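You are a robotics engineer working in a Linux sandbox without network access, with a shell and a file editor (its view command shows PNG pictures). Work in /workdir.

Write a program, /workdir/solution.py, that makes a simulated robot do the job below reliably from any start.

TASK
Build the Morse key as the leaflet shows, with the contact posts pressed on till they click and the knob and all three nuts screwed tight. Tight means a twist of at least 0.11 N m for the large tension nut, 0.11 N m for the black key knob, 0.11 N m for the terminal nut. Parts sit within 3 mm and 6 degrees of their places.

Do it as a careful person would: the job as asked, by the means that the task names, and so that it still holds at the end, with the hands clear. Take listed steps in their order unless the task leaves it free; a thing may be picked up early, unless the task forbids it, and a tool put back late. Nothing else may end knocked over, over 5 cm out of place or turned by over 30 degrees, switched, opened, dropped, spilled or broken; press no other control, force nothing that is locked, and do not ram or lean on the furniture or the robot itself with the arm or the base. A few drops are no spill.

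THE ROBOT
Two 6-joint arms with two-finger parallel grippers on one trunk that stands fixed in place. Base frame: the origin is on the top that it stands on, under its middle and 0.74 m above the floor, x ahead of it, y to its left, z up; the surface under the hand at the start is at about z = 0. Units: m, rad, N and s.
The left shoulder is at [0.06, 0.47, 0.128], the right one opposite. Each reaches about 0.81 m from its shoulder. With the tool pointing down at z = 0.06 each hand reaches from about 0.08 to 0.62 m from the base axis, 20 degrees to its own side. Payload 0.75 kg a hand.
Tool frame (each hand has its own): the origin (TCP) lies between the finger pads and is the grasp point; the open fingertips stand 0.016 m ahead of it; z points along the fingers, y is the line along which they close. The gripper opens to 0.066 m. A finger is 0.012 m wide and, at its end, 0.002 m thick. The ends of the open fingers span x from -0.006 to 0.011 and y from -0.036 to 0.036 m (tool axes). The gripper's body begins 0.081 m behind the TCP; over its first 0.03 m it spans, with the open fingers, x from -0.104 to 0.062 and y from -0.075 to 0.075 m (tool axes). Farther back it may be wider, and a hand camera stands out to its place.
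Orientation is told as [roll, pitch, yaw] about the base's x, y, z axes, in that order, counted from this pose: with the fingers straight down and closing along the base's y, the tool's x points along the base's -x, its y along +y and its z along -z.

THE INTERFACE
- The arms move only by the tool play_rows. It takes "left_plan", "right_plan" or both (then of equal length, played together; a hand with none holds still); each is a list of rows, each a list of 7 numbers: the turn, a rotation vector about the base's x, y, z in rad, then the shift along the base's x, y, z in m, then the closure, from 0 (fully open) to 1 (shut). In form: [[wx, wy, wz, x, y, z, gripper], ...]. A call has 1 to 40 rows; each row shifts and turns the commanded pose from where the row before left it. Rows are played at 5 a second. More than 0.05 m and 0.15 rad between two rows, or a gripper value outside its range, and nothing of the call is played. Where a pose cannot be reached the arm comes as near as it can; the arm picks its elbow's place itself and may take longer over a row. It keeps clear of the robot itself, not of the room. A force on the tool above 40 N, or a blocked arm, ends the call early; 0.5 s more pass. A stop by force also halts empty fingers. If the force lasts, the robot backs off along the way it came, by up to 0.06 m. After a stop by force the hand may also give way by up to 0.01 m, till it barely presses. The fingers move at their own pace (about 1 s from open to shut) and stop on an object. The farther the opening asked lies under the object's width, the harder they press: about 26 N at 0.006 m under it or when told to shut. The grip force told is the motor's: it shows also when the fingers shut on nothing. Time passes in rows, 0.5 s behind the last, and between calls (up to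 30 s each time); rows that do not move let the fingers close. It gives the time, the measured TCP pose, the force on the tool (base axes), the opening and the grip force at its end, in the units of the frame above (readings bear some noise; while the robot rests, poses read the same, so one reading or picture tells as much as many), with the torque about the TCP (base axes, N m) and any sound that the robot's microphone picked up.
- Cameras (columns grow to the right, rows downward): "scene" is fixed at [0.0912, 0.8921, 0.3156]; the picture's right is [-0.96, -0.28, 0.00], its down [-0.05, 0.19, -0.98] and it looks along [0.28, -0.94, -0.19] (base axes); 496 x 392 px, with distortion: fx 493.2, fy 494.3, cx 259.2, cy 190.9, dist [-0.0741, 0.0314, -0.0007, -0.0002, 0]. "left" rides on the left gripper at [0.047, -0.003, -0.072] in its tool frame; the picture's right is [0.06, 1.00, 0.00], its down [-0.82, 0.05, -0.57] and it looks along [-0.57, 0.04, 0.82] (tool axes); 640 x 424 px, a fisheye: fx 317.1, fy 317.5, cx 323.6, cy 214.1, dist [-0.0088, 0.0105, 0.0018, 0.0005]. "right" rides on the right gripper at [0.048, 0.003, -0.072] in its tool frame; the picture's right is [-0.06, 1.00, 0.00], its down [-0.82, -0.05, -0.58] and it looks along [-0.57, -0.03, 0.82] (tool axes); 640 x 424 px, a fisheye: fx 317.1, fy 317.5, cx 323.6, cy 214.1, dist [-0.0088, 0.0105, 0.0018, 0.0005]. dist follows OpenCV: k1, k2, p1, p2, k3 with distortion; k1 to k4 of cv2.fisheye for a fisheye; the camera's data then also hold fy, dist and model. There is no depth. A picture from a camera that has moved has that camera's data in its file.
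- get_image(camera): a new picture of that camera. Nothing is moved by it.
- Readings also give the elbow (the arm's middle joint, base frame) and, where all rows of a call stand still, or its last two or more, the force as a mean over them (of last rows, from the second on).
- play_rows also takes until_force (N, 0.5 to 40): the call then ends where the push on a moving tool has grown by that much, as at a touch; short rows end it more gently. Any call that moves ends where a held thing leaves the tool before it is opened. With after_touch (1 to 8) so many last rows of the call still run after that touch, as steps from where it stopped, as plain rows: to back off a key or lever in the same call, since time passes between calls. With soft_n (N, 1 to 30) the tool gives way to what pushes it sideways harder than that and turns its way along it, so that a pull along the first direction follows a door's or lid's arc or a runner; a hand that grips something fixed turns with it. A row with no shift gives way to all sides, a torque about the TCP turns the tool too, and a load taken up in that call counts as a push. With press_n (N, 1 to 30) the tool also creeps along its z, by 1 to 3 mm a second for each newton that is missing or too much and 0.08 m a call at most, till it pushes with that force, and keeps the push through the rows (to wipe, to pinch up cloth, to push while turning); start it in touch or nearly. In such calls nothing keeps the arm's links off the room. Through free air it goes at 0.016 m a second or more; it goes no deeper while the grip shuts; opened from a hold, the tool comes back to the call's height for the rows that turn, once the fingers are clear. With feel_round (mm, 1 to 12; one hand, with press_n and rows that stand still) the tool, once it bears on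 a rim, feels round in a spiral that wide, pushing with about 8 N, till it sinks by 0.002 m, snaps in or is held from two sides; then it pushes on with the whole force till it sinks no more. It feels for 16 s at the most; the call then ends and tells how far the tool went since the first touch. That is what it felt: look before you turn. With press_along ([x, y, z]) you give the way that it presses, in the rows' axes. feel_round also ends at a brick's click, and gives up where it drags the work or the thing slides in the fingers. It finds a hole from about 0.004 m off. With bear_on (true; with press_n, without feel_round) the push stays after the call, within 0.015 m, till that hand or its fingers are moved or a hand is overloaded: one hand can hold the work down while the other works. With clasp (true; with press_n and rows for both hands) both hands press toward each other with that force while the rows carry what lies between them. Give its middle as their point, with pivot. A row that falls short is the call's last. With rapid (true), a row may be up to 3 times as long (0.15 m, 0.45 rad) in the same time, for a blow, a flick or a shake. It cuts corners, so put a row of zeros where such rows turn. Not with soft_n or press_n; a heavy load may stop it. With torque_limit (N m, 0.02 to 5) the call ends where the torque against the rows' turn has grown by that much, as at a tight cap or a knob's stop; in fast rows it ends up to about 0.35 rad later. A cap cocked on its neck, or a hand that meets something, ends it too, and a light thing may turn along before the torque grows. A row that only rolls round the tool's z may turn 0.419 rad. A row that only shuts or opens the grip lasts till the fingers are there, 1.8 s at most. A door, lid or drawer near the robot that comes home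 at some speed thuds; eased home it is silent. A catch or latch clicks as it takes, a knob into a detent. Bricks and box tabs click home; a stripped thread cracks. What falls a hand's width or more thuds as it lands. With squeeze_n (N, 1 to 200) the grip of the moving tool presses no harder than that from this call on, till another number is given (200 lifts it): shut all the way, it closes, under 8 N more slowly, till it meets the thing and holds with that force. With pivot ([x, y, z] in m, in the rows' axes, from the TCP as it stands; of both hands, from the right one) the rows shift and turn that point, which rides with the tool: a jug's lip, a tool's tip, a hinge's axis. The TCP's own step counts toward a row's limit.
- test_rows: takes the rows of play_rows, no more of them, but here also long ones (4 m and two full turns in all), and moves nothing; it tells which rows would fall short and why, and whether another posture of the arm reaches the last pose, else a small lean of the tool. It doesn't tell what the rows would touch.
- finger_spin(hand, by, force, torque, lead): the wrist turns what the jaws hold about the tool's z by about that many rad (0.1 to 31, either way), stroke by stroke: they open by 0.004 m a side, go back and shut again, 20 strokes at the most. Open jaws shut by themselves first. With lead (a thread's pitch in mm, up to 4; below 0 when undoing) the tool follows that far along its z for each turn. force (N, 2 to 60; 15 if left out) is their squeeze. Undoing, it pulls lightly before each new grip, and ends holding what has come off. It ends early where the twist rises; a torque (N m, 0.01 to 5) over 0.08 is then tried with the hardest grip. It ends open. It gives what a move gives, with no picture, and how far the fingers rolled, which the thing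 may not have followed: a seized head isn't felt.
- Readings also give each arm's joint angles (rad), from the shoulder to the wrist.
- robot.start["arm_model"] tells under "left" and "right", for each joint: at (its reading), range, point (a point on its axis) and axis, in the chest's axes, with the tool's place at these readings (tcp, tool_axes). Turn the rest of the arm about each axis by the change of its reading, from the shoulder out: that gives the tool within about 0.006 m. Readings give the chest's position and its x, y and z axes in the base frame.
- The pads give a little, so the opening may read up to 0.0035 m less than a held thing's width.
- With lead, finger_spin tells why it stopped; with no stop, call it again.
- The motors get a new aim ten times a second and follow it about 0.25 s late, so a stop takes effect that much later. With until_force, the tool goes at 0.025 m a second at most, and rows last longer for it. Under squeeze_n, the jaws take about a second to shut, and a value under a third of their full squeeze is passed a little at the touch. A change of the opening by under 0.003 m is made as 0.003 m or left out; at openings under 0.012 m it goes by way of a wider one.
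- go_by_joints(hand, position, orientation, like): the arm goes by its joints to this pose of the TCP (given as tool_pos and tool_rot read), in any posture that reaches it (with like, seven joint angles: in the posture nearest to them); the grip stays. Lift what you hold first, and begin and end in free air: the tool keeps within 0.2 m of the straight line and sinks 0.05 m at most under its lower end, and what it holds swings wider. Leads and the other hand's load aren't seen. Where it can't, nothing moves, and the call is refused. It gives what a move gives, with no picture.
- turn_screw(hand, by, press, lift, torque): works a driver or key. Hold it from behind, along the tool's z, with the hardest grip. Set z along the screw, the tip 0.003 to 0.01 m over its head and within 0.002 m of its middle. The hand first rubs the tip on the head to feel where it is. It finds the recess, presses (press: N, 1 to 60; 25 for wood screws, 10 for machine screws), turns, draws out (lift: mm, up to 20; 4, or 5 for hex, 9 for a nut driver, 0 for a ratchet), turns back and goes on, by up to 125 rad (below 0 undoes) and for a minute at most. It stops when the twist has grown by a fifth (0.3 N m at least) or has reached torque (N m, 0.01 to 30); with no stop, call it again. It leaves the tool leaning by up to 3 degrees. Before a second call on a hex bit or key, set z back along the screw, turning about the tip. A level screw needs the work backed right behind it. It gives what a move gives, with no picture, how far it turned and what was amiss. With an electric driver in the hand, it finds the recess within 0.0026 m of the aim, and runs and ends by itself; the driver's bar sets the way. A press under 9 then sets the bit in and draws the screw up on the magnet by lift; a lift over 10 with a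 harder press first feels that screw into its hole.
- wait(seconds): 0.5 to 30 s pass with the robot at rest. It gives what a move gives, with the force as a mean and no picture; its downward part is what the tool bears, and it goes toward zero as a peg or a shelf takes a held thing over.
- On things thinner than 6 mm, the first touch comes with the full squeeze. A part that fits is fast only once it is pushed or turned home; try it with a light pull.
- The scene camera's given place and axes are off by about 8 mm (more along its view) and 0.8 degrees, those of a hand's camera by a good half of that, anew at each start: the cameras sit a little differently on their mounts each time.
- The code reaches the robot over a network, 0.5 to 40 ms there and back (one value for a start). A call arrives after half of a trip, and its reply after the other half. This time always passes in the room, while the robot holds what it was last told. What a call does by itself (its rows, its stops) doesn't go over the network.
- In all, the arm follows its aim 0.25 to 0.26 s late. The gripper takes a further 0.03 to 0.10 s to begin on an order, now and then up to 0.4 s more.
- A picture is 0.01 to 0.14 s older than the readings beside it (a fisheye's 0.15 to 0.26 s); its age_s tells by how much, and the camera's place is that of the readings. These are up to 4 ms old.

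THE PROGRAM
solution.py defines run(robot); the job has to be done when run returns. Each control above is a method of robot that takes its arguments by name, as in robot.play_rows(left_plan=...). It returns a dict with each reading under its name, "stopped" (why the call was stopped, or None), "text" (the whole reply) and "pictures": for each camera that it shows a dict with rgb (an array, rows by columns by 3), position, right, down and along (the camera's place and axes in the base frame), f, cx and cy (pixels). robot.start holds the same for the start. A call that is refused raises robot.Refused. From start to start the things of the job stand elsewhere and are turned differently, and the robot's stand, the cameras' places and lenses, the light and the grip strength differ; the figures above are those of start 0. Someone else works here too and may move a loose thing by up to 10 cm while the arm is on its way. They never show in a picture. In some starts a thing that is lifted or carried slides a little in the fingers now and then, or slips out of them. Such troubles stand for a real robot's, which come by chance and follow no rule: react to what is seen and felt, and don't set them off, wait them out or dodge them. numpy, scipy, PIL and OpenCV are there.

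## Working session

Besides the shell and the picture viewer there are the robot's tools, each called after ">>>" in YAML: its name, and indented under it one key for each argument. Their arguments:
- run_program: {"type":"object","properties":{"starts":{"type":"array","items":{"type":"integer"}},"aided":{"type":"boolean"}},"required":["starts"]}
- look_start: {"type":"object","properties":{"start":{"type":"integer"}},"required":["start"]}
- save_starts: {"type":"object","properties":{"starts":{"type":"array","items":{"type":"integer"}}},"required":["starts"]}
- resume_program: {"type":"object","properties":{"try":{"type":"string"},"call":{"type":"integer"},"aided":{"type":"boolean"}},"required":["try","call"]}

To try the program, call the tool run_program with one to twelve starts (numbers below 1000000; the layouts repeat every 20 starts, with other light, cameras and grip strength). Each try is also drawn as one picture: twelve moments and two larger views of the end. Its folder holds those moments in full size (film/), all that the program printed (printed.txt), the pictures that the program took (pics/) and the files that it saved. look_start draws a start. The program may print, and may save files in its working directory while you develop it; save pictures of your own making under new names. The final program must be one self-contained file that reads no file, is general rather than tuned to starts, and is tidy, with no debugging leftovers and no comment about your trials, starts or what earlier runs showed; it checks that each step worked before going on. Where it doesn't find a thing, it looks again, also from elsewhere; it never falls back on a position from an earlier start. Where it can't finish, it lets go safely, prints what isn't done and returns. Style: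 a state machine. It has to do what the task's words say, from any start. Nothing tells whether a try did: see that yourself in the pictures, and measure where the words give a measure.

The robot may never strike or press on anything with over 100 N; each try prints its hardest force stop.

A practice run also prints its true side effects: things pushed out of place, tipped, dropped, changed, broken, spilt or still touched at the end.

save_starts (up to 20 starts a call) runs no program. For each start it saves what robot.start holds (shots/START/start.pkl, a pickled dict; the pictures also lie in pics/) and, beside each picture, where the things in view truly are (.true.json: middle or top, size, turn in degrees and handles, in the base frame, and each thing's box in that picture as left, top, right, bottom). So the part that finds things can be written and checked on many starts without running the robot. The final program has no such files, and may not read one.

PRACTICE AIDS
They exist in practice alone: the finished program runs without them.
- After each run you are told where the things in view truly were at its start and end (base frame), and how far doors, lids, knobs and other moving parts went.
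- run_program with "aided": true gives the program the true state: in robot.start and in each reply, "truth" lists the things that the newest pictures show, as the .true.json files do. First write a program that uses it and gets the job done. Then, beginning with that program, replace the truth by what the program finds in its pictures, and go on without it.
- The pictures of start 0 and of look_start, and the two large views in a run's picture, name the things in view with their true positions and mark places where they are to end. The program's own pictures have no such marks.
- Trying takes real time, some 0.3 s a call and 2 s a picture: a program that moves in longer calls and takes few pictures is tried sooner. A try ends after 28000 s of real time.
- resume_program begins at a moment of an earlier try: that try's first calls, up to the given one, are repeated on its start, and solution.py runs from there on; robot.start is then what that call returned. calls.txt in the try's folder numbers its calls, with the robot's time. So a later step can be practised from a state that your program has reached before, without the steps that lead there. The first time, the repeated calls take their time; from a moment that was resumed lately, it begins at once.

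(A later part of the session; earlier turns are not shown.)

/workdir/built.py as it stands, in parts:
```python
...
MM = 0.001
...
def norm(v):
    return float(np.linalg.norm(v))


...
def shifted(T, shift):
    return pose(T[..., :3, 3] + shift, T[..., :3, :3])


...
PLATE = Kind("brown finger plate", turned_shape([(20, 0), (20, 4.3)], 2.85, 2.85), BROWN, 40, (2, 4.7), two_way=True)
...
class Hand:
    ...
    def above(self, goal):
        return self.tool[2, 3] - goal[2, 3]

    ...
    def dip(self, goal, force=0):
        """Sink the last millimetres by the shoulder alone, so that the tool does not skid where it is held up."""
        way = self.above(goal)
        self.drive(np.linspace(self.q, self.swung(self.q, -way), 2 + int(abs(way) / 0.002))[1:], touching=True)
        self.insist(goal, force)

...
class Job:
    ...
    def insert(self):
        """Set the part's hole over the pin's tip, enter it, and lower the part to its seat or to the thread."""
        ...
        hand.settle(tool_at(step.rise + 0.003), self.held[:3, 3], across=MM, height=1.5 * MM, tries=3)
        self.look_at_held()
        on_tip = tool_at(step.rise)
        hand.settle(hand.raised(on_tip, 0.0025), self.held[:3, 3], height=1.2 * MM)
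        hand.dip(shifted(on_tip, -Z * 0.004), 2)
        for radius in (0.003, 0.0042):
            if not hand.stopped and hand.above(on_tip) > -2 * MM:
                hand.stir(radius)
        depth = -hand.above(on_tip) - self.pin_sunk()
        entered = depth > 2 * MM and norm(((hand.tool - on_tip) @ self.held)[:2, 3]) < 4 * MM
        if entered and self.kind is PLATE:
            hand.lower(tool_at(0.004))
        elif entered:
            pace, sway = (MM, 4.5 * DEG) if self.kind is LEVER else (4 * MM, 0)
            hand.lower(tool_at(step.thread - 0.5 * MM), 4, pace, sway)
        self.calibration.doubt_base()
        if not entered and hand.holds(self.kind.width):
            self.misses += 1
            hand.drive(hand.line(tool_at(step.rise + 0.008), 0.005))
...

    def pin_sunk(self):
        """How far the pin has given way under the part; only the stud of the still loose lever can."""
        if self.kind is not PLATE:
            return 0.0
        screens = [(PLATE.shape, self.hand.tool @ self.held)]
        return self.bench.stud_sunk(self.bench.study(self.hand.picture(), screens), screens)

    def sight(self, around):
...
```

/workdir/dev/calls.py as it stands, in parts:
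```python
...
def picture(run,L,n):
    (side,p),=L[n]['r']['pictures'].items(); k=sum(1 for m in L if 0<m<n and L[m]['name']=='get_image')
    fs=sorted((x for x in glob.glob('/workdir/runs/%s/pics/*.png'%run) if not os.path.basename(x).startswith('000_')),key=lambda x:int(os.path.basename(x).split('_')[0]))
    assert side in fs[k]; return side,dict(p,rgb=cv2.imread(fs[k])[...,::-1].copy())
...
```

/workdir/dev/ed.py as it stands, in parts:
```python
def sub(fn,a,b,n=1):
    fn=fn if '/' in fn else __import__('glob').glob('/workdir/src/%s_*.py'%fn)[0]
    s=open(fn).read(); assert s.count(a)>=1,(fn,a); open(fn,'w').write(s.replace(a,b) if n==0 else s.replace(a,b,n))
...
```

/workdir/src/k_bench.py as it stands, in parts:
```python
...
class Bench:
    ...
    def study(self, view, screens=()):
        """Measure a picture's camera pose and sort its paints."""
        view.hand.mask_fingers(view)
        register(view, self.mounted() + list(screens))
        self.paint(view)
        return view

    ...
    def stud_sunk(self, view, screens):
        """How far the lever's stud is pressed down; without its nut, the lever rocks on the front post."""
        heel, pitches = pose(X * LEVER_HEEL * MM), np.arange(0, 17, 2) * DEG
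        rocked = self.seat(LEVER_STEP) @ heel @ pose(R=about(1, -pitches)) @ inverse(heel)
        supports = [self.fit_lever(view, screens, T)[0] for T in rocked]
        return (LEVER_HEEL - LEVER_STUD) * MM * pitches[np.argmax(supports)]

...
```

```bash
cd /workdir && cat src/e_kit.py && cat src/h_parts.py
```

```text
# --------------------------------------------------------------------------
# The kit. Its frame lies on the table under the base's middle, x toward the terminals.
# --------------------------------------------------------------------------

BOARD_HALF = np.array([0.140, 0.300])
BOARD_TOP = 0.010
BASE_HALF = np.array([0.078, 0.052])
BASE_TOP = 0.0284
FRONT_PIN, REAR_PIN, ROD = (-42.3, 0), (50.5, 0), (-14.1, 0)
CRADLE_PINS = (14.1, -23.2), (14.1, 23.2)
LINE, EARTH = (58.5, -38.2), (58.5, 38.2)
LEVER_STUD, LEVER_HEEL, LEVER_HOLE, LEVER_AXLE = -62.3, -37.9, -6.6, 21.5


def pin(at, low, top):
    return lathe([(2.4, low), (2.4, top - 2), (1.1, top)], at + (0,), count=18)


def rectangle(x, y, z):
    return [(-x, -y, z), (x, -y, z), (x, y, z), (-x, y, z)]


def cradle_shape():
    solids = block(-10, 10, -30, 30, 0, 7)
    for y0, y1 in ((-15.1, -7.1), (7.1, 15.1)):
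        solids += block(-10, 10, y0, y1, 7, 22.2)
        for (x0, x1), (a, b) in (((-10, -3.3), (-8.15, -5.5)), ((3.3, 10), (5.5, 8.15))):
            solids += block(x0, x1, y0, y1, 22.2, 30.75)
            solids.append(Solid([(x0, y0, 30.75), (x1, y0, 30.75), (x1, y1, 30.75), (x0, y1, 30.75)],
                                [(a, y0, 33), (b, y0, 33), (b, y1, 33), (a, y1, 33)]))
    return Shape(solids, [rim(2.9, (0, y, 7)) for y in (-23.25, 23.25)])


def lever_shape():
    solids = block(-70, 70, -5.9, 5.9, 0, 9.8, 3) + pin((LEVER_STUD, 0), 9.8, 24)
    return Shape(solids + lathe([(2.4, -17), (2.4, 17)], (LEVER_AXLE, 0, 5), Y, 18), [rim(3.5, (LEVER_HOLE, 0, 9.8))])


def turned_shape(profile, lower_hole, upper_hole):
    holes = [rim(r, (0, 0, z), way) for r, z, way in ((lower_hole, 0, -Z), (upper_hole, profile[-1][1], Z)) if r]
    return Shape(lathe(profile), holes)


def nut_shape(radius):
    return turned_shape([(5.85, 0), (5.85, 4.1), (radius, 4.1), (radius, 13)], 3.2, 2.58)


BOARD = Shape(block(-139.7, 139.7, -299.5, 299.5, 1.0, 10, 6))
BASE = Shape([Solid(rectangle(76.95, 51, 10), rectangle(78.2, 52.2, 25.6), 3),
              Solid(rectangle(78.2, 52.2, 25.6), rectangle(75.5, 49.5, 28.3), 3)])
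BASE_FACE = Shape(block(-73, 73, -47, 47, 28, 28.4, 5))
FITTINGS = Shape(pin(FRONT_PIN, 33.9, 36) + pin(REAR_PIN, 33.9, 36) + pin(ROD, 61, 75.3)
                 + [s for at in CRADLE_PINS for s in pin(at, 36.9, 39)]
                 + [s for at in (LINE, EARTH)
                    for s in pin(at, 37.9, 50.8) + lathe([(7.95, 28.5), (7.95, 29.25)], at + (0,))])
MARKINGS = Shape(block(37, 45.5, -49, -27, 28, 28.5) + block(37, 45.5, 25, 51, 28, 28.5) + pin(ROD, 28.4, 61)
                 + [s for at in (FRONT_PIN, REAR_PIN, LINE, EARTH) + CRADLE_PINS for s in pin(at, 28.4, 38)])
FIXTURES = Shape(block(-45, 45, 290, 298, 10, 24) + block(-45, 45, -298, -290, 10, 24)
                 + block(42, 48, -196, -156, 10, 18) + block(-48, -42, -196, -156, 10, 18)
                 + lathe([(9, 10), (9, 18)], (60, -240, 0)))
LABEL = Shape(block(-135, -124.5, 223.5, 293.5, 10, 10.2))
LEAFLET = Shape([Solid([(0, -210, 0), (60, -210, 0), (60, 210, 0), (0, 210, 0)],
                       [(125, -210, 265), (127, -210, 265), (127, 210, 265), (125, 210, 265)], 8)])
TRUNK = Shape([Solid(circle(80, 0 * Z, count=12), circle(80, 600 * Z, count=12), 20)])
SHOULDER = Shape([Solid(circle(105, 0 * Z, count=12), circle(105, 300 * Z, count=12), 20)])
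GREY, BRASS, RED_PAINT, GREEN_PAINT, BROWN = range(5)


class Kind:
    """A kind of part; its frame lies in its underside, z up as it is fitted.

    It is gripped across y, where it is so wide, at one of the heights (the best comes first; all in mm).
    Its tone is its blueness and brightness against the board's; it may rest upright, on its side, head down or tilted.
    """

    def __init__(self, name, shape, paint, width, heights, most_lean=18,
                 round_=True, two_way=False, tone=None, rests=()):
        self.name, self.shape, self.paint, self.tone = name, shape, paint, tone
        self.width, self.heights, self.most_lean = width * MM, np.array(heights) * MM, most_lean * DEG
        self.round, self.two_way, self.rests = round_, two_way, (0, 90) + (180,) * (not two_way) + rests
        self.height = shape.corners[:, 2].max()
        self.radius = np.hypot(*shape.corners[:, :2].T).max()
        self.middle = Z * (self.height / 2 if round_ else self.heights[0])
        self.points = shape.edges[::max(1, len(shape.edges) // 90), 0]
        self.end_for_end = pose(Z * self.height, about(0, math.pi))


COLLAR = turned_shape([(7.45, 0), (7.45, 9.8)], 2.7, 2.7)
POST = Kind("contact post", turned_shape([(7.05, 0), (7.05, 17), (3, 20)], 3.2, 0), GREY, 14, (10, 12.5, 8),
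            most_lean=9, tone=(0.16, 0.15), rests=(143,))
SPRING = Kind("coil spring", turned_shape([(5.77, 0), (5.77, 20)], 4.3, 4.3), GREY, 12, (11, 14, 8),
              two_way=True, tone=(0.13, -0.2))
CRADLE = Kind("brass bearing cradle", cradle_shape(), BRASS, 30, (19, 22), round_=False)
RED = Kind("red collar", COLLAR, RED_PAINT, 15, (5.8, 7.3), two_way=True)
GREEN = Kind("green collar", COLLAR, GREEN_PAINT, 15, (5.8, 7.3), two_way=True)
NUT = Kind("terminal nut", nut_shape(8.35), GREY, 16.7, (8.6, 10.3, 6.2), tone=(0.16, 0.15))
LEVER = Kind("brass key lever", lever_shape(), BRASS, 12, (6, 8), round_=False)
PLATE = Kind("brown finger plate", turned_shape([(20, 0), (20, 4.3)], 2.85, 2.85), BROWN, 40, (2, 4.7), two_way=True)
BUSH = Kind("white bush", turned_shape([(8.05, 0), (8.05, 7.8)], 2.65, 2.65), GREY, 16, (5.4, 6.6),
            two_way=True, tone=(0.09, 0.3))
KNOB = Kind("black key knob",
            turned_shape([(7.1, 0), (7.1, 11), (13.75, 13.8), (13.75, 22.8), (9.9, 26.7), (1, 28.3)], 3, 0),
            GREY, 27.5, (18.5, 20.5), tone=(0.17, -0.7), rests=(64,))
TENSION_NUT = Kind("large tension nut", nut_shape(10.78), BRASS, 21.5, (8.6, 10.3, 6.2))
LEVER_WITH_PLATE = Kind("lever with plate",
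                        Shape(LEVER.shape.solids + lathe([(20, 9.8), (20, 14.1)], (LEVER_STUD, 0, 0))),
                        BRASS, 12, (6,), round_=False)


class Step:
    """A part's place on the base, the tip of what it goes over, and its thread's length (all in mm)."""

    def __init__(self, kind, at, level, tip, thread=0.0):
        self.kind, self.with_lever = kind, kind in (LEVER, PLATE, KNOB)
        self.place = pose(np.array(at + (level,)) * MM)
        self.rise, self.thread = (tip - level) * MM, thread * MM


LEVER_STEP, KEY_STUD = Step(LEVER, (-7.4, 0), 48.3, 75.3), (-7.4 + LEVER_STUD, 0)
STEPS = [Step(POST, FRONT_PIN, 28.4, 36), Step(POST, REAR_PIN, 28.4, 36),
         Step(SPRING, ROD, 28.4, 75.3), Step(CRADLE, (14.1, 0), 28.4, 39),
         Step(RED, LINE, 30, 50.8), Step(GREEN, EARTH, 30, 50.8),
         Step(NUT, LINE, 40, 50.8, 4.8), Step(NUT, EARTH, 40, 50.8, 4.8),
         LEVER_STEP, Step(PLATE, KEY_STUD, 58.1, 72.3), Step(BUSH, ROD, 58, 75.3),
         Step(TENSION_NUT, ROD, 66, 75.3, 4.8), Step(KNOB, KEY_STUD, 62.5, 72.3, 4.8)]
# --------------------------------------------------------------------------
# Finding the loose parts
# --------------------------------------------------------------------------

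# A tint is (log red/green, log blue/green), counted from the board's. Each colour spans a line between two tints.
PAINT_TINTS = [((-0.05, 0.095), (-0.08, 0.2)), ((0.0, -0.33), (0.2, -0.78)), ((0.55, 0.06), (1.1, 0.15)),
               ((-0.5, -0.17), (-0.95, -0.42)), ((0.29, -0.03), (0.36, -0.05))]
GROUND_TINTS = [((0, 0), (-0.27, 0.05)), ((0, 0), (0.18, -0.18)), ((-0.14, 0.135), (-0.17, 0.135))]
TINT_STEP = 0.01


def paint_table():
    """For each tint, how surely it is each paint (0 to 255)."""
    tints = (np.indices((256, 256)).transpose(1, 2, 0) - 128) * TINT_STEP
    distances = []
    for a, b in np.array(PAINT_TINTS + GROUND_TINTS):
        share = np.clip((tints - a) @ (b - a) / ((b - a) @ (b - a)), 0, 1)
        distances.append(np.linalg.norm(tints - a - share[..., None] * (b - a), axis=-1))
    own = distances[:len(PAINT_TINTS)]
    others = [np.min(distances[:k] + distances[k + 1:], 0) for k in range(len(own))]
    return np.stack([255 * np.clip(0.5 + (b - a) / (b + a), 0, 1) for a, b in zip(own, others)], -1).astype(np.uint8)


PAINT_TABLE = paint_table()


def tones(rgb):
    """The tint and the log of the brightness."""
    logs = np.log(rgb + np.float32(6))
    return np.stack([logs[..., 0] - logs[..., 1], logs[..., 2] - logs[..., 1], logs.mean(-1)], -1)


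def board_tone(view):
    x, y = np.meshgrid(np.linspace(-0.13, 0.13, 40), np.linspace(-0.28, 0.28, 80))
    pixels = view.project(np.stack([x, y, np.full(x.shape, BOARD_TOP)], -1)[(np.abs(x) > 0.1) | (np.abs(y) > 0.075)])
    pixels = pixels[view.shows(pixels)]
    return np.median(tones(view.sample(view.rgb, pixels)), 0) if len(pixels) > 60 else None


def covered(view, things, margin):
    """The pixels that these shapes cover, and so many more all round."""
    image = np.zeros_like(view.free)
    for shape, T in things:
        for solid in shape.solids:
            points = apply(inverse(view.camera) @ T, np.vstack([solid.edges[:, 0], solid.corners]))
            pixels = view.pixels(points[points[:, 2] > 0.2 * np.linalg.norm(points, axis=1)])
            if len(pixels) > 2:
                cv2.fillConvexPoly(image, cv2.convexHull(np.round(pixels).astype(np.int32)), 1)
    return cv2.dilate(image, np.ones((2 * margin + 1,) * 2, np.uint8)) > 0


def sort_paints(view, white, known, base):
    """Give a view its paints, and the pixels that known things leave clear (on the black base, the bright ones)."""
    tone = tones(cv2.GaussianBlur(view.rgb.astype(np.float32), (0, 0), 0.8)) - white
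    index = np.clip(np.round(tone[..., :2] / TINT_STEP) + 128, 0, 255).astype(int)
    view.white, view.paints = white, PAINT_TABLE[index[..., 0], index[..., 1]].transpose(2, 0, 1).copy()
    clear = (view.free > 0) & ~covered(view, known, 3)
    face = clear & covered(view, [(BASE_FACE, base)], 0)
    bright = tone[..., 2] > np.median(tone[face, 2]) + 0.35 if face.any() else face
    view.clear = np.uint8(clear & (~covered(view, [(BASE, base)], 2) | face & bright))


def find_leaflet(views):
    place = lambda x: [inverse(view.camera) @ flat_pose(x) for view in views]
    probe = lambda poses, span: [Probes(view, LEAFLET, local, span, greener_outside)
                                 for view, local in zip(views, poses)]
    found = adjust(probe, place, (BOARD_HALF[0] + 0.035, 0, 0), np.array([0.015, 0.05, 2 * DEG]), (70, 30, 10, 4))[0]
    return flat_pose(found - X * 1.5 * MM)


def find_blobs(views, terrain, searched):
    """The patches of each paint at the places that are to be searched, as points two millimetres apart."""
    x, y = np.meshgrid(np.arange(-0.27, 0.24, 2 * MM), np.arange(-0.45, 0.45, 2 * MM), indexing="ij")
    points = np.stack([x, y, 0 * x], -1)
    points[..., 2] = np.minimum(terrain.under(points), BASE_TOP) + 7 * MM
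    votes, total = np.zeros((len(PAINT_TINTS),) + x.shape), np.full(x.shape, 0.33 ** -4)
    for view in views:
        pixels = view.project(points)
        weight = view.sample(view.clear, pixels) / np.square(np.square(points - view.camera[:3, 3]).sum(-1))
        votes += [weight * view.sample(paint, pixels) / 255 for paint in view.paints]
        total += weight
    for paint, share in enumerate(votes / total * searched(points)):
        labels, _ = ndimage.label(ndimage.gaussian_filter(share, 0.7) > 0.36)
        for label in np.flatnonzero(np.bincount(labels.ravel())[1:] >= 8) + 1:
            yield paint, points[labels == label]


def nearest_views(views, centre, reach):
    """The two to four views that show a spot best."""
    around = centre + reach * np.array([0 * X, X, -X, Y, -Y])
    shown = [np.mean(2 * v.sample(v.clear, v.project(around)) + v.shows(v.project(around))) for v in views]
    worth = [share ** 2 / norm(centre - view.camera[:3, 3]) for share, view in zip(shown, views)]
    ranked = zip(np.argsort(worth)[::-1], (0, 0.02, 0.62, 0.62))
    return [views[k] for k, least in ranked if worth[k] >= least * max(worth)]


def hollowness(view, T):
    """How much darker than its rim the end of a post shows in the middle, if that end faces the camera."""
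    if unit(T[:3, 3] - view.camera[:3, 3]) @ T[:3, 2] < 0.3:
        return 0.0
    rings = np.array([apply(T, circle(radius * MM, 0 * Z, count=16)) for radius in (0.8, 1.8, 2.6, 5.2)])
    light = tones(view.sample(view.rgb, view.project(rings)))[..., 2]
    return np.percentile(light[-1], 30) - np.sort(light[:-1], None)[:10].mean()


def end_bonus(views, kind, T):
    """A post's bore and a nut's neck add little to the outlines, so a pose that shows them wins a near tie."""
    if kind is POST:
        return 0.2 * np.clip(max(hollowness(view, T) for view in views), 0, 1)
    return 0.16 * (kind in (NUT, TENSION_NUT) and T[2, 2] < -0.99)


WALL, TOP, HOLE = 1, 2, 3
OVEREXPOSED = 250


class Patch:
    """A part's paint round a spot as several views show it, laid flat on a level."""

    def __init__(self, views, kind, centre):
        half = 0.016 + 1.15 * max(kind.radius, kind.height)
        self.views, self.centre, self.cell = views, centre, max(0.6 * MM, half / 85)
        self.middle, self.most = round(half / self.cell), round(0.009 / self.cell)
        offsets = (np.indices((2 * self.middle + 1,) * 2)[::-1].transpose(1, 2, 0) - self.middle) * self.cell
        pixels = [view.project(centre + np.dstack([offsets, 0 * offsets[..., 0]])) for view in views]
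        self.clear = np.array([view.sample(view.clear, p) for view, p in zip(views, pixels)], np.float32)
        self.paint = self.clear * np.float32([view.sample(view.paints[kind.paint], p) / 255
                                              for view, p in zip(views, pixels)])
        colours = np.array([view.sample(view.rgb, p) for view, p in zip(views, pixels)])
        self.tones = np.array([tones(colour) - view.white for view, colour in zip(views, colours)])
        self.clear = np.where(colours[..., 1] > OVEREXPOSED, self.paint, self.clear)

    def draw(self, shape, poses):
        """For each view, what shows where: holes, faces that mirror the sky, and walls that may mirror the ground."""
        images = np.zeros(self.paint.shape, np.uint8)
        for view, T, image in zip(self.views, poses, images):
            eye, own_eye = view.camera[:3, 3], apply(inverse(T), view.camera[:3, 3])

            def fill(points, value):
                rays = apply(T, points) - eye
                cast = eye + rays * (self.centre[2] - eye[2]) / rays[:, 2:]
                cast = (cast - self.centre)[:, :2] / self.cell + self.middle
                cv2.fillConvexPoly(image, cv2.convexHull(np.round(cast * 8).astype(np.int32)), value, cv2.LINE_4, 3)

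            for solid in sorted(shape.solids, key=lambda s: -norm(s.corners.mean(0) - own_eye)):
                fill(solid.corners, WALL)
                sight = unit(own_eye - solid.spots)
                facing = (sight * solid.normals).sum(1, keepdims=True)
                skyward = np.flatnonzero((facing[:, 0] > 0) & ((2 * facing * solid.normals - sight) @ T[2, :3] > 0.1))
                if len(skyward):
                    fill(np.vstack([solid.faces[k] for k in skyward]), TOP)
            for mouth in shape.rims:
                if unit(own_eye - mouth[0, 0]) @ mouth[0, 2] > 0.35:
                    fill(mouth[:, 0], HOLE)
        return images

    def best_shift(self, shape, T):
        """How much paint and little else a shape can cover when shifted, and its pose then."""
        most = self.most
        images = self.draw(shape, [T] * len(self.views))[:, most:-most, most:-most]
        weights = np.float32([[0, 0], [1, 0.25], [1, 1], [1, 0]])
        gain = sum(cv2.matchTemplate(np.dstack([paint, paint - clear]), weights[image], cv2.TM_CCORR)
                   for paint, clear, image in zip(self.paint, self.clear, images))
        row, column = np.unravel_index(gain.argmax(), gain.shape)
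        return gain.max(), shifted(T, np.array([column - most, row - most, 0]) * self.cell)

    def widened(self, masks, by):
        wide = 2 * round(by / self.cell) + 1
        return ndimage.maximum_filter(masks, (1, wide, wide))

    def agreement(self, kind, poses):
        """How well a part's outlines, holes and tone agree with the pictures (about 1 at best)."""
        images = self.draw(kind.shape, poses)
        inside, holes = images > 0, (images == HOLE) & (self.clear > 0)
        lacking = ((self.clear - self.paint) * np.array([0, 0.25, 0.35 if kind is SPRING else 1, 0])[images]).sum()
        score = (self.paint * inside).sum() / ((self.paint * self.widened(inside, 5 * MM)).sum() + lacking + 30)
        mouths = self.widened(holes, 2 * MM) & inside & ~holes & (self.clear > 0)
        for light, hole, mouth in zip(self.tones[..., 2], holes, mouths):
            if min(hole.sum(), mouth.sum()) > 3:
                darker = np.median(light[mouth]) - np.percentile(light[hole], 35)
                score += np.clip(darker - 0.2, -0.3, 0.3) * 0.5 / len(images)
        tops = (images == TOP) & (self.paint > 0.5)
        if kind.tone and tops.any():
            off_tone = (np.median(self.tones[tops], 0)[1:] - kind.tone) / (0.03, 0.3)
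            score -= 0.02 * np.minimum(np.square(off_tone), 9).sum()
        return score


def resting_poses(kind, centre, direction, levels):
    """The ways in which a part may lie about here, each with whether it then rests on one level alone."""
    if kind is LEVER:
        turns = [(about(2, direction + end + d * DEG) @ about(0, roll * DEG), roll == 0)
                 for end in (0, math.pi) for d in (-4, 0, 4) for roll in (0, -30, 30)]
    else:
        tilts = {tilt: 16 if kind.round else 24 for tilt in kind.rests}
        if len(levels) > 1:
            tilts.update({tilt: 12 for tilt in (25, 55, 125, 155) if tilt < max(kind.rests)})
        turns = [(about(2, math.tau * k / count) @ about(1, tilt * DEG), tilt in kind.rests)
                 for tilt, count in tilts.items() for k in range(1 if kind.round and tilt % 180 == 0 else count)]
    underside = kind.shape.solids[0].corners if kind is LEVER else kind.shape.corners
    for (R, flat), level in itertools.product(turns, levels):
        yield pose(np.r_[(centre - R @ kind.middle)[:2], level - (underside @ R[2]).min()], R), flat


def fit_part(views, kind, T, spread, spans=(7, 3), screens=(), start=np.zeros(6)):
    """Fit a part to the edges, expected at T and first tried a step from there.

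    Each view may be a little off, most in depth.
    Returns the part's pose, its pose for each view, and the edges' support.
    """
    centred, back = T @ pose(kind.middle), pose(-kind.middle)
    eyes = inverse(np.array([view.camera for view in views]))
    sights = [centred[:3, 3] - view.camera[:3, 3] for view in views]
    frames = np.array([norm(sight) * turn_onto(Z, unit(sight)) for sight in sights])
    sideways = 0.004 if len(views) > 1 else 1e-5
    each = lambda x: shifted(moved(centred, x[:6]) @ back, (frames @ x[6:].reshape(-1, 3, 1))[..., 0])
    hiding = [[(shape, eye @ place) for shape, place in screens] for eye in eyes]
    probe = lambda poses, span: [Probes(view, kind.shape, local, span, screens=own)
                                 for view, local, own in zip(views, poses, hiding)]
    spread = np.r_[spread, [sideways, sideways, 0.012] * len(views)]
    first = np.r_[start, np.zeros(3 * len(views))]
    step, _, support = adjust(probe, lambda x: eyes @ each(x), first, spread, spans, 0 * first)
    support = np.concatenate(support)
    return moved(centred, step[:6]) @ back, each(step), support.sum() / (len(support) + 3)


LEVELS = (0.0, BOARD_TOP, 0.018, BASE_TOP)
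FLAT = np.array([0.2 * DEG, 0.2 * DEG, 8 * DEG, 2.5 * MM, 2.5 * MM, 0.15 * MM])
LEANING = np.r_[[8 * DEG] * 3, [2.5 * MM] * 3]
NEARLY = np.array([0.3 * DEG, 0.3 * DEG, 4 * DEG, 2.5 * MM, 2.5 * MM, 0.3 * MM])
Fit = collections.namedtuple("Fit", "rank score pose flat")


def recognise(views, kind, centre, direction, terrain, earlier):
    """The best pose of a part of this kind at a spot, with its score; poses found earlier are tried too."""
    reach = max(kind.radius, kind.height / 2) + 0.006
    if kind is LEVER:
        heights = terrain.under(centre + np.outer(np.linspace(-reach, reach, 40), heading(direction)))
        heights = heights[heights >= heights[17:23].min()]
    else:
        heights = terrain.under(centre + np.vstack([circle(share * reach, np.zeros(3)) for share in (0.3, 0.6, 1)]))
    levels = [level for level in LEVELS if np.abs(heights - level).min() < 0.6 * MM] or [BOARD_TOP]
    patch = Patch(nearest_views(views, centre, 0.7 * kind.radius), kind, centre)
    trials = []
    for T, flat in resting_poses(kind, centre, direction, levels):
        gain, T = patch.best_shift(kind.shape, T)
        trials.append((gain - 2 * abs(gain) * terrain.unrest(kind, T) - 0.1 * abs(gain) * (not flat), T, flat))
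    trials.sort(key=lambda trial: -trial[0])

    def fits_from(T, flat):
        for spread, penalty in [(FLAT, 0)] * flat + [(LEANING, 0.07)] * (len(levels) > 1 or not flat):
            found, poses, support = fit_part(patch.views, kind, T, spread, (12, 6, 3) if kind is LEVER else (8, 5, 3))
            score = patch.agreement(kind, poses) + 0.5 * (support - 0.6) - penalty - terrain.unrest(kind, found)
            yield Fit(score + 0.3 * support + end_bonus(patch.views, kind, found), score, found, spread is FLAT)

    fits, tried = [Fit(-1.0, -1.0, trials[0][1], False)], []
    for T in earlier:
        fits += fits_from(T, min(abs(angle_between(T[:3, 2], Z) / DEG - tilt) for tilt in kind.rests) < 2)
    for gain, T, flat in trials:
        likely = len(tried) < 13 and gain >= 0.55 * trials[0][0] and not any(alike(kind, T, other) for other in tried)
        if likely:
            tried.append(T)
        # Glare can hide the paint of a level top, so a round part is always tried standing.
        if likely or (kind.round and abs(T[2, 2]) > 0.999):
            fits += fits_from(T, flat)
    for fit in sorted(fits, key=lambda fit: -fit.rank)[:3]:
        for T in [fit.pose] + [fit.pose @ kind.end_for_end] * (kind is POST):
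            fits += fits_from(T, fit.flat)
    best = max(fits, key=lambda fit: fit.rank)
    return best.score, best.pose


def confirm(view, kind, T):
    """The score and pose of a part that is expected close to pose T."""
    patch = Patch([view], kind, apply(T, kind.middle))
    options = []
    for start in (T, patch.best_shift(kind.shape, T)[1]):
        found, poses, support = fit_part([view], kind, start, NEARLY, (12, 6, 3))
        options.append((patch.agreement(kind, poses) + 0.5 * (support - 0.6), found))
    score, found = max(options, key=lambda option: option[0])
    if kind is POST:
        other_way = fit_part([view], kind, found @ kind.end_for_end, NEARLY, (12, 6, 3))[0]
        score *= hollowness(view, other_way) < 0.55
    return score, found


def alike(kind, A, B):
    cosine = A[:3, 2] @ B[:3, 2]
    same_way = max(cosine, -cosine * kind.two_way) > 0.95 and (kind.round or A[:3, 0] @ B[:3, 0] > 0.88)
    return same_way and abs(apply(A, kind.middle)[2] - apply(B, kind.middle)[2]) < 0.005
```

```bash
cd /workdir && for d in runs/035_*; do echo "== $d"; awk '/^INSERT plate/{p=1} p' $d/trace.txt | grep -E "aside|SUNK|dip|lower|sight|stir|SETBACK" | head -24 | cut -c1-190; done | head -150
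```

```text
== runs/035_start123
   aside [-0.9 -2.0 0.0]
   dip 1 [-1.1 1.1 0.3 -0.5 0.6 0.7] F [-10.0, -14.5, -1.3]
   SUNK 0.0 depth 3.1 [0.69 0.68 0.56 0.56 0.56 0.46 0.44 0.44 0.44] true [-8 -1 60] t2 y-89 true [-69 -2 72] t7 y-110 yaw 0
   lower 1 [0.2 -0.1 0.3 -0.1 1.6 2.6] F [8.4, 15.3, 0.8] 
   sight 0.78 [-0.2 -0.3 -0.0 -0.3 0.0 0.0] [-69.4 -0.7 59.9] t1 d160 true [-70 -1 60] t0 y-107
== runs/035_start41
   aside [1.4 -0.4 0.0]
   dip 1 [-0.0 -0.1 -0.0 0.1 0.4 0.2] F [-2.6, -7.0, 1.0]
   SUNK 0.0 depth 3.7 [0.77 0.76 0.61 0.61 0.58 0.51 0.44 0.43 0.40] true [-8 0 60] t0 y-90 true [-71 0 71] t2 y-120 yaw -1
   lower 1 [0.1 -0.1 0.1 0.7 1.6 1.2] F [0.0, 2.5, 5.1] 
   sight 0.71 [-0.3 -0.0 -0.0 -0.6 -0.1 -0.2] [-69.5 0.0 60.1] t0 d75 true [-71 1 60] t0 y-120
== runs/035_start44
   aside [1.1 1.0 0.0]
   dip 2 [-1.2 0.4 0.1 0.0 0.3 -1.6] F [-5.3, -8.0, 1.5]
   SUNK 0.9 depth 5.5 [0.67 0.73 0.58 0.57 0.44 0.48 0.46 0.46 0.44] true [-8 0 60] t0 y-91 true [-70 1 69] t6 y-120 yaw 1
   lower 1 [0.2 0.0 0.1 0.5 0.3 -0.2] F [9.9, 18.4, 0.3] 
   sight 0.82 [-0.1 -0.2 -0.0 -0.3 0.3 0.2] [-69.0 0.8 60.4] t0 d162 true [-70 2 60] t0 y-120
== runs/035_start49
   aside [-1.4 1.7 0.0]
   dip 2 [-0.9 0.3 0.1 0.2 -0.5 1.1] F [-0.1, -1.5, 5.3]
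   SUNK 0.9 depth 2.8 [0.65 0.69 0.66 0.63 0.58 0.52 0.49 0.51 0.51] true [-8 1 62] t3 y-90 true [-68 2 73] t6 y-138 yaw -1
   lower 1 [0.6 -0.4 -0.1 -0.6 1.2 5.2] F [8.4, 13.5, 2.6] 
   sight 0.27 [-0.1 1.2 0.2 -0.2 -1.1 8.8] [-69.5 -0.8 68.9] t1 d-5 true [-55 17 46] t59 y-143
   sight 0.15 [-0.3 -0.3 -0.2 -0.2 -0.1 -0.4] [-69.9 -0.3 60.5] t0 d29 true [-55 17 46] t59 y-143
   SETBACK the brown finger plate was not seen on its pin
   SETBACK the brown finger plate was not found
   sight 0.23 [1.0 -0.8 0.0 0.0 -0.3 0.6] [-70.2 0.4 60.3] t1 d-138 true [-55 17 46] t59 y-143
   sight 0.14 [0.4 0.5 0.1 -0.1 0.1 0.4] [-69.7 0.0 61.2] t1 d-20 true [-55 17 46] t59 y-143
   SETBACK the brown finger plate was not seen on its pin
   SETBACK the brown finger plate was not found
   sight 0.12 [0.3 0.9 0.2 0.5 -0.0 0.3] [-69.6 0.1 60.9] t1 d-14 true [-55 17 46] t59 y-143
   sight 0.17 [-0.2 -0.5 0.2 0.3 0.1 -0.2] [-69.0 1.0 60.2] t0 d150 true [-55 17 46] t59 y-143
   SETBACK the brown finger plate was not seen on its pin
   SETBACK the brown finger plate was not found
   sight 0.14 [-0.5 -0.0 0.1 -0.2 0.4 -0.2] [-69.7 1.1 59.9] t1 d99 true [-55 17 46] t59 y-143
   sight 0.29 [0.8 0.7 0.0 -0.1 0.5 8.7] [-70.5 1.1 68.5] t1 d-50 true [-55 17 46] t59 y-143
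   SETBACK the brown finger plate was not seen on its pin
   SETBACK the brown finger plate was not found
   sight 0.19 [0.0 -1.1 -0.3 0.3 0.3 -0.9] [-69.0 0.9 59.5] t1 d-176 true [-55 17 46] t59 y-143
   sight 0.26 [0.5 0.1 0.1 0.7 0.4 -1.4] [-69.2 1.2 58.8] t0 d-61 true [-55 17 46] t59 y-143
   SETBACK the brown finger plate was not seen on its pin
   SETBACK the brown finger plate was not found
== runs/035_start52
   aside [-2.2 -2.0 0.0]
   dip 2 [-0.1 1.4 0.4 -1.8 -0.7 1.4] F [-6.2, -12.8, 1.5]
   SUNK 5.1 depth 3.1 [0.34 0.44 0.47 0.53 0.51 0.57 0.59 0.38 0.36] true [-9 0 66] t10 y-90 true [-69 -2 70] t1 y-105 yaw 31
   SETBACK the brown finger plate did not go onto its pin
   aside [2.7 -3.0 0.0]
   dip 2 [0.3 0.7 0.0 -1.2 -1.0 1.6] F [1.4, 3.8, 6.7]
   SUNK 2.6 depth 2.7 [0.40 0.55 0.60 0.64 0.64 0.57 0.55 0.54 0.31] true [-9 0 65] t8 y-90 true [-71 -5 71] t1 y-106 yaw 30
   SETBACK the brown finger plate did not go onto its pin
   aside [1.1 1.0 0.0]
   dip 2 [-0.6 0.8 0.1 0.3 -1.0 -4.5] F [-7.6, -21.4, -2.3]
   SUNK 0.0 depth 8.5 [0.49 0.47 0.47 0.36 0.31 0.37 0.36 0.27 0.32] true [-8 0 60] t0 y-89 true [-70 -1 65] t1 y-104 yaw 31
   lower 1 [-0.1 -0.1 -0.1 -0.4 0.8 0.3] F [8.7, 25.5, 0.2] 
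   sight 0.81 [0.0 -0.4 0.0 -0.1 -0.0 -0.1] [-70.0 -0.3 60.7] t0 d-74 true [-70 0 60] t0 y-105
== runs/035_start53
   aside [4.0 0.3 0.0]
   dip 2 [-0.7 0.2 0.1 -0.2 0.4 -1.0] F [-5.4, -12.8, 0.5]
   SUNK 2.6 depth 4.8 [0.59 0.63 0.71 0.75 0.70 0.63 0.59 0.54 0.44] true [-9 -1 64] t6 y-90 true [-72 0 68] t5 y-128 yaw -1
   lower 1 [0.3 -0.2 -0.2 1.1 1.0 1.1] F [11.3, 24.5, 2.1] 
   sight 0.71 [-0.1 -0.1 -0.1 -0.4 0.2 0.0] [-68.6 0.4 60.2] t0 d152 true [-69 0 60] t0 y-132
== runs/035_start55
   aside [2.0 -3.5 0.0]
   dip 2 [-0.3 0.5 0.1 -0.6 -0.0 1.9] F [-2.9, -5.6, 5.6]
   SUNK 0.9 depth 2.2 [0.64 0.68 0.67 0.66 0.59 0.53 0.54 0.52 0.49] true [-9 -1 62] t3 y-90 true [-72 -4 73] t6 y-121 yaw 0
   SETBACK the brown finger plate did not go onto its pin
   aside [1.9 1.1 0.0]
   dip 1 [-0.9 0.4 0.0 0.2 -0.9 -0.9] F [-5.5, -9.8, 0.1]
   SUNK 0.9 depth 4.9 [0.69 0.73 0.60 0.57 0.46 0.51 0.49 0.49 0.43] true [-8 0 60] t0 y-90 true [-71 0 70] t6 y-121 yaw -0
   lower 1 [-0.1 0.1 0.4 0.3 -0.0 -0.2] F [7.2, 13.5, -2.3] 
   sight 0.77 [-0.1 -0.3 -0.0 -0.8 0.6 -0.1] [-69.8 1.1 59.8] t0 d180 true [-71 1 60] t0 y-121
== runs/035_start56
   aside [-0.2 -1.5 0.0]
   dip 2 [-0.9 0.1 0.2 -1.1 1.1 -1.2] F [-5.5, -9.6, -0.3]
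   SUNK 0.9 depth 5.1 [0.64 0.69 0.54 0.52 0.47 0.46 0.46 0.45 0.41] true [-8 -1 60] t0 y-90 true [-70 -2 70] t4 y-119 yaw -0
   lower 1 [0.1 0.2 0.2 -0.9 1.6 -0.2] F [9.5, 17.1, -0.6] 
   sight 0.70 [-0.5 -0.2 0.0 -0.4 0.1 0.1] [-69.1 -0.6 60.3] t0 d116 true [-70 -1 60] t0 y-118
== runs/035_start59
   aside [-2.6 -1.6 0.0]
   dip 2 [-1.2 0.6 0.2 -0.2 -0.4 1.8] F [2.7, 6.6, 8.7]
   SUNK 0.9 depth 2.2 [0.63 0.67 0.63 0.57 0.52 0.46 0.44 0.43 0.45] true [-9 1 62] t3 y-90 true [-67 -2 73] t6 y-136 yaw 0
   SETBACK the brown finger plate did not go onto its pin
   aside [2.1 -3.4 0.0]
   dip 2 [-0.6 0.3 0.1 -0.4 -0.0 3.1] F [-4.3, -7.8, 3.6]
    stir 0.003 [1.1 -0.1 -2.5] F [-3.3, -7.8, 1.2]
   SUNK 1.7 depth 3.3 [0.58 0.60 0.65 0.64 0.55 0.50 0.49 0.50 0.47] true [-9 0 63] t5 y-90 true [-71 -4 72] t6 y-136 yaw 1
   SETBACK the brown finger plate did not go onto its pin
   aside [1.3 0.8 0.0]
   dip 1 [-0.3 0.5 0.2 0.2 -0.1 -1.6] F [-2.9, -7.2, 2.9]
   SUNK 0.9 depth 5.5 [0.62 0.64 0.55 0.54 0.41 0.45 0.42 0.46 0.42] true [-8 1 60] t0 y-90 true [-70 1 70] t6 y-136 yaw 1
   lower 1 [0.0 0.0 -0.3 0.7 0.9 -2.4] F [11.5, 24.4, 1.8] 
   sight 0.82 [-0.2 -0.5 0.1 -0.2 0.2 0.4] [-69.8 0.2 61.3] t0 d73 true [-70 2 60] t0 y-136
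== runs/035_start60
   aside [-1.3 2.7 0.0]
   dip 2 [-0.6 0.0 -0.0 -1.8 0.1 -0.6] F [-6.8, -11.8, 3.3]
   SUNK 4.3 depth 4.6 [0.37 0.49 0.45 0.62 0.67 0.75 0.74 0.67 0.59] true [-10 0 68] t12 y-91 true [-70 4 69] t1 y-132 yaw -1
   SETBACK the brown finger plate did not go onto its pin
   aside [-1.3 -0.7 0.0]
   dip 2 [-0.2 0.1 0.3 -2.1 0.8 0.4] F [-11.7, -23.2, -1.6]
   SUNK 0.0 depth 3.5 [0.73 0.70 0.68 0.58 0.46 0.43 0.41 0.33 0.32] true [-8 1 60] t0 y-89 true [-70 0 67] t1 y-132 yaw -0
   lower 1 [0.5 0.3 0.0 -1.1 1.5 2.2] F [11.0, 28.5, 1.1] 
   sight 0.81 [-0.1 -0.2 0.2 -0.1 -0.0 0.1] [-68.5 0.6 60.6] t0 d111 true [-69 1 60] t0 y-133
== runs/035_start67
   aside [-1.9 1.1 0.0]
   dip 2 [-0.6 0.4 0.3 -1.3 1.1 2.0] F [1.0, 2.6, 8.3]
    stir 0.003 [-0.7 -2.1 -7.3] F [-4.7, -8.5, 1.5]
   SUNK 0.0 depth 9.2 [0.68 0.64 0.59 0.59 0.46 0.49 0.46 0.47 0.32] true [-8 0 60] t0 y-90 true [-69 1 65] t2 y-128 yaw 0
   lower 1 [-0.0 0.2 0.1 -1.1 1.4 -1.2] F [11.0, 28.2, 1.1] 
   sight 0.80 [-0.2 -0.5 -0.1 -0.4 0.4 -0.4] [-69.2 3.8 59.8] t1 d150 true [-70 4 60] t0 y-129
== runs/035_start70
   aside [-1.1 1.0 0.0]
   dip 2 [-0.5 0.2 -0.0 -2.1 0.1 0.9] F [-7.5, -13.3, 1.8]
   SUNK 1.7 depth 3.3 [0.64 0.64 0.74 0.72 0.61 0.56 0.53 0.53 0.41] true [-8 1 63] t5 y-90 true [-70 2 71] t1 y-120 yaw -0
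   SETBACK the brown finger plate did not go onto its pin
   aside [-1.5 -1.6 0.0]
   dip 1 [0.7 0.2 0.1 -1.6 0.5 0.8] F [-2.2, -3.8, 6.2]
   SUNK 3.4 depth 3.6 [0.40 0.62 0.59 0.63 0.70 0.69 0.60 0.54 0.47] true [-9 1 66] t9 y-91 true [-69 0 70] t1 y-120 yaw -0
   SETBACK the brown finger plate did not go onto its pin
   aside [2.9 -2.7 0.0]
   dip 1 [-0.5 0.1 -0.0 0.4 -0.3 -1.1] F [-8.5, -17.3, -2.7]
   SUNK 0.0 depth 4.9 [0.72 0.66 0.55 0.53 0.45 0.47 0.47 0.45 0.35] true [-8 0 60] t0 y-88 true [-71 -2 69] t0 y-120 yaw -0
   lower 1 [0.3 -0.1 0.0 0.6 0.7 0.7] F [11.6, 24.8, 0.9] 
   sight 0.80 [0.0 -0.3 -0.1 -0.5 0.0 0.1] [-70.3 -1.6 60.8] t0 d-51 true [-70 -1 60] t0 y-120
```

```bash
cd /workdir && cat dev/ed.py && python - <<'EOF'
import sys; sys.path.insert(0,'dev')
from ed import *
sub('l','''        depth = -hand.above(on_tip) - self.pin_sunk()
        entered = depth > 2 * MM and norm(((hand.tool - on_tip) @ self.held)[:2, 3]) < 4 * MM
''','''        deep = self.ease_on(on_tip) if self.kind is PLATE else hand.above(on_tip) < -2 * MM
        entered = deep and norm(((hand.tool - on_tip) @ self.held)[:2, 3]) < 4 * MM
''')
sub('l','''    def pin_sunk(self):
        """How far the pin has given way under the part; only the stud of the still loose lever can."""
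        if self.kind is not PLATE:
            return 0.0
        screens = [(PLATE.shape, self.hand.tool @ self.held)]
        return self.bench.stud_sunk(self.bench.study(self.hand.picture(), screens), screens)
''','''    def ease_on(self, on_tip):
        """Let the plate down step by step till it is well on its stud; if it has missed, the loose lever rocks."""
        hand = self.hand
        for _ in range(4):
            screens = [(PLATE.shape, hand.tool @ self.held)]
            sunk = self.bench.stud_sunk(self.bench.study(hand.picture(), screens), screens)
            if hand.above(on_tip) + sunk < -4.5 * MM:
                return True
            if sunk > 2 * MM or hand.stopped:
                break
            hand.dip(shifted(hand.tool, -Z * 0.003), 2)
        return False
''')
EOF
cat tmp/b10.py; cat dev/calls.py; cat dev/replay.py
```

```text
def sub(fn,a,b,n=1):
    fn=fn if '/' in fn else __import__('glob').glob('/workdir/src/%s_*.py'%fn)[0]
    s=open(fn).read(); assert s.count(a)>=1,(fn,a); open(fn,'w').write(s.replace(a,b) if n==0 else s.replace(a,b,n))
def between(fn,a,b,new):
    """replace from the start of a up to (not including) b"""
    fn=fn if '/' in fn else __import__('glob').glob('/workdir/src/%s_*.py'%fn)[0]
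    s=open(fn).read(); i=s.index(a); j=s.index(b,i+1) if b else len(s); open(fn,'w').write(s[:i]+new+s[j:])
import sys; sys.path.insert(0,'/workdir/dev')
from calls import *
run='035_start49'; L=log(run); S=states(run); i=[k for k,s in enumerate(S) if s[0]=='SURVEY' and s[1]=='plate'][0]; a,b=S[i][2],S[i+1][2]
job=ck(run,a)[0]; views=[view_at(run,L,n,job=job)[0] for n in pics(L,a,b)]; B=job.bench; B.stray=PLATE
c=np.array([-55,17,46])*MM
for paint,p in B.blobs(views,B.ground()):
    if paint==BROWN or norm((p.mean(0)-c)[:2])<.04: print(paint,len(p),f(p.mean(0)*1e3))
ims=[]
for v in views:
    ims.append(overlay(v,[],c,.05,240)); w=View.__new__(View); w.__dict__=dict(v.__dict__); w.rgb=np.dstack([v.paints[BROWN],v.clear*120,v.paints[RED_PAINT]]).astype(np.uint8); ims.append(overlay(w,[],c,.05,240,False))
grid_save(ims,8,'tmp/rev.png')
"""calls.py run a b side: per-call true tool pose (by the nearest checkpoint's calibration)."""
import sys; sys.path.insert(0,'/workdir/dev')
from harness import *
def log(run):
    L=[]; fl=open('/workdir/runs/%s/log.pkl'%run,'rb')
    while True:
        try: L.append(pickle.load(fl))
        except Exception: return {e['n']:e for e in L}
def ck(run,n):
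    fs=sorted(glob.glob('/workdir/runs/%s/ck/*.pkl'%run),key=os.path.getmtime); return restore([x for x in fs if int(os.path.basename(x)[:4])<=n][-1])
def picture(run,L,n):
    (side,p),=L[n]['r']['pictures'].items(); k=sum(1 for m in L if 0<m<n and L[m]['name']=='get_image')
    fs=sorted((x for x in glob.glob('/workdir/runs/%s/pics/*.png'%run) if not os.path.basename(x).startswith('000_')),key=lambda x:int(os.path.basename(x).split('_')[0]))
    assert side in fs[k]; return side,dict(p,rgb=cv2.imread(fs[k])[...,::-1].copy())
def view_at(run,L,n,job=None,study=True):
    """the picture of call n as the program would have it"""
    job=job or ck(run,n-1)[0]; side,p=picture(run,L,n); h=[h for h in job.hands if h.side==side][0]
    h.read([L[m]['r'] for m in range(n,-1,-1) if L[m]['name']!='get_image'][0]); v=View(p); v.camera=h.tool@h.mount; v.hand,v.q,v.gap=h,h.q,h.gap
    return (job.bench.study(v) if study else v),job
def states(run): return [(m[1],m[2],int(m[3])) for l in open('/workdir/runs/%s/trace.txt'%run) for m in [re.match(r'([A-Z_]+) (\w*) call (\d+)',l)] if m]
def pics(L,a,b): return [n for n in range(a+1,b+1) if n in L and L[n]['name']=='get_image']
def grid_save(ims,cols,fn):
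    ims=ims+[0*ims[0]]*(-len(ims)%cols); cv2.imwrite(fn,np.vstack([np.hstack(ims[i:i+cols]) for i in range(0,len(ims),cols)])[...,::-1])
def overlay(v,items,c,half,n=330,gain=True):
    im,proj=look_at(v,c,half,n); im=bright(im) if gain else im
    for sh,T in items:
        P=apply(T,sh.edges[sh.seen_from(apply(inverse(T),v.camera[:3,3])),0])
        for u in proj(P): cv2.circle(im,tuple(int(x) for x in np.round(u*8)),7,(255,0,255),-1,cv2.LINE_AA,3)
    return im
if __name__=='__main__':
    run,a,b=sys.argv[1],int(sys.argv[2]),int(sys.argv[3]); L=log(run); job,ex=ck(run,a)
    for n in range(a,b+1):
        e=L[n]; r=e['r']
        if e['name']=='get_image':
            print(n,'pic',' '.join('%s t%d y%d z%s'%(f((np.array(t['centre'])-ex['kit'])*1e3,0),t['tilt'],t['yaw'],t['foot_top_z']) for t in r.get('truth',[]) if t['name']==job.kind.name)); continue
        (k,rows),=e['kw'].items(); h=[h for h in job.hands if k.startswith(h.side)][0]; h.read(r); S=np.sum(rows,0)
        print(n,h.side[0],len(rows),'cmd',f(S[3:6]*1e3),'tip',f(apply(h.tool,(.0032,0,.016))*1e3),'F',r[h.side+'_ft_force'],'tw %.2f gap %.1f q5 %.2f'%(h.twist,h.gap*1e3,h.q[5]),' '.join(l for l in r['text'].split('\n') if l.startswith(('heard','stopped'))))
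"""replay.py run...: LOCATE+SURVEY from a log's pictures, then the plans for all steps."""
import sys; sys.path.insert(0,'/workdir/dev')
from calls import *
class Replay:
    class Refused(Exception): pass
    def __init__(s,run,first=0):
        s.run,s.L=run,log(run); s.P=pics(s.L,first,99999); s.start=dict(s.L[0]['r']); s.truth=[]
        s.start['pictures']={c:dict(p,rgb=np.zeros((424,640,3),np.uint8)) for c,p in s.start['pictures'].items()}
    def play_rows(s,**kw): return dict([s.L[m]['r'] for m in range(s.P[0],-1,-1) if s.L[m]['name']!='get_image'][0],stopped=None)
    def get_image(s,camera):
        n=s.P.pop(0); side,p=picture(s.run,s.L,n); assert side==camera; s.truth+=s.L[n]['r'].get('truth',[]); return dict(pictures={side:p},text='')
def surveyed(run):
    R=Replay(run); job=Job(R)
    while job.state is not State.CHOOSE: job.advance()
    kit=[np.array([*t['centre'][:2],0]) for t in R.truth if 'board' in t['name']][0]
    return job,[dict(t,centre=np.array(t['centre'])-kit) for t in R.truth if t['name'] in [k.name for k in KINDS]]
def plans(job,TR,show=5):
    b=job.bench; found=b.assign([s.kind for s in STEPS]); n=0
    for s in b.spots:
        if s not in found: print('   extra',short(s.kind),'%.2f'%s.fits[s.kind][0],f(s.centre*1e3,0))
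    for step,spot in zip(STEPS,found):
        k=step.kind
        if spot is None: print('   MISSING',k.name); b.fitted.append(step); continue
        near=min(TR,key=lambda t:norm((t['centre']-spot.centre)[:2])); e=(apply(spot.pose,Z*k.height/2)-near['centre'])*1e3; tl=angle_between(spot.pose[:3,2],Z)/DEG; tt=near['tilt']
        if k.two_way: tl,tt=min(tl,180-tl),min(tt,180-tt)
        note='' if k.name==near['name'] and norm(e)<3.5 and abs(tl-tt)<9 else ' BAD %s %s tilt %d/%d'%(near['name'],e.round(1),tl,tt)
        pl=Planner(job.hands,b.terrain(spot),k,b.seat(step),step.rise); T=spot.pose; txt=[]; worst=0
        for _ in range(5):
            m=pl.plan(T,np.zeros); txt.append(describe(m)); n+=1
            if m.hand is None or m.purpose==FIT: break
            T=m.goal.copy(); T[2,3]-=(apply(T,k.shape.corners)[:,2].min()-.01)
        if note or len(txt)>2 or m.cost>show or (k is not POST and len(txt)>1 and float(txt[0].split()[1].split('(')[0])>20): print('   %-6s'%short(k),f(spot.centre[:2]*1e3,0),'t%d'%tl,' '.join(txt),note)
        b.spots.remove(spot); b.fitted.append(step)
    print('   passes',n)
if __name__=='__main__':
    for run in sys.argv[1:]:
        job,TR=surveyed(run); print(run,len(job.bench.spots),'spots',len(job.bench.clutter),'robot',f(job.calibration.numbers[:2]*1e3,0)); plans(job,TR,9)
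```

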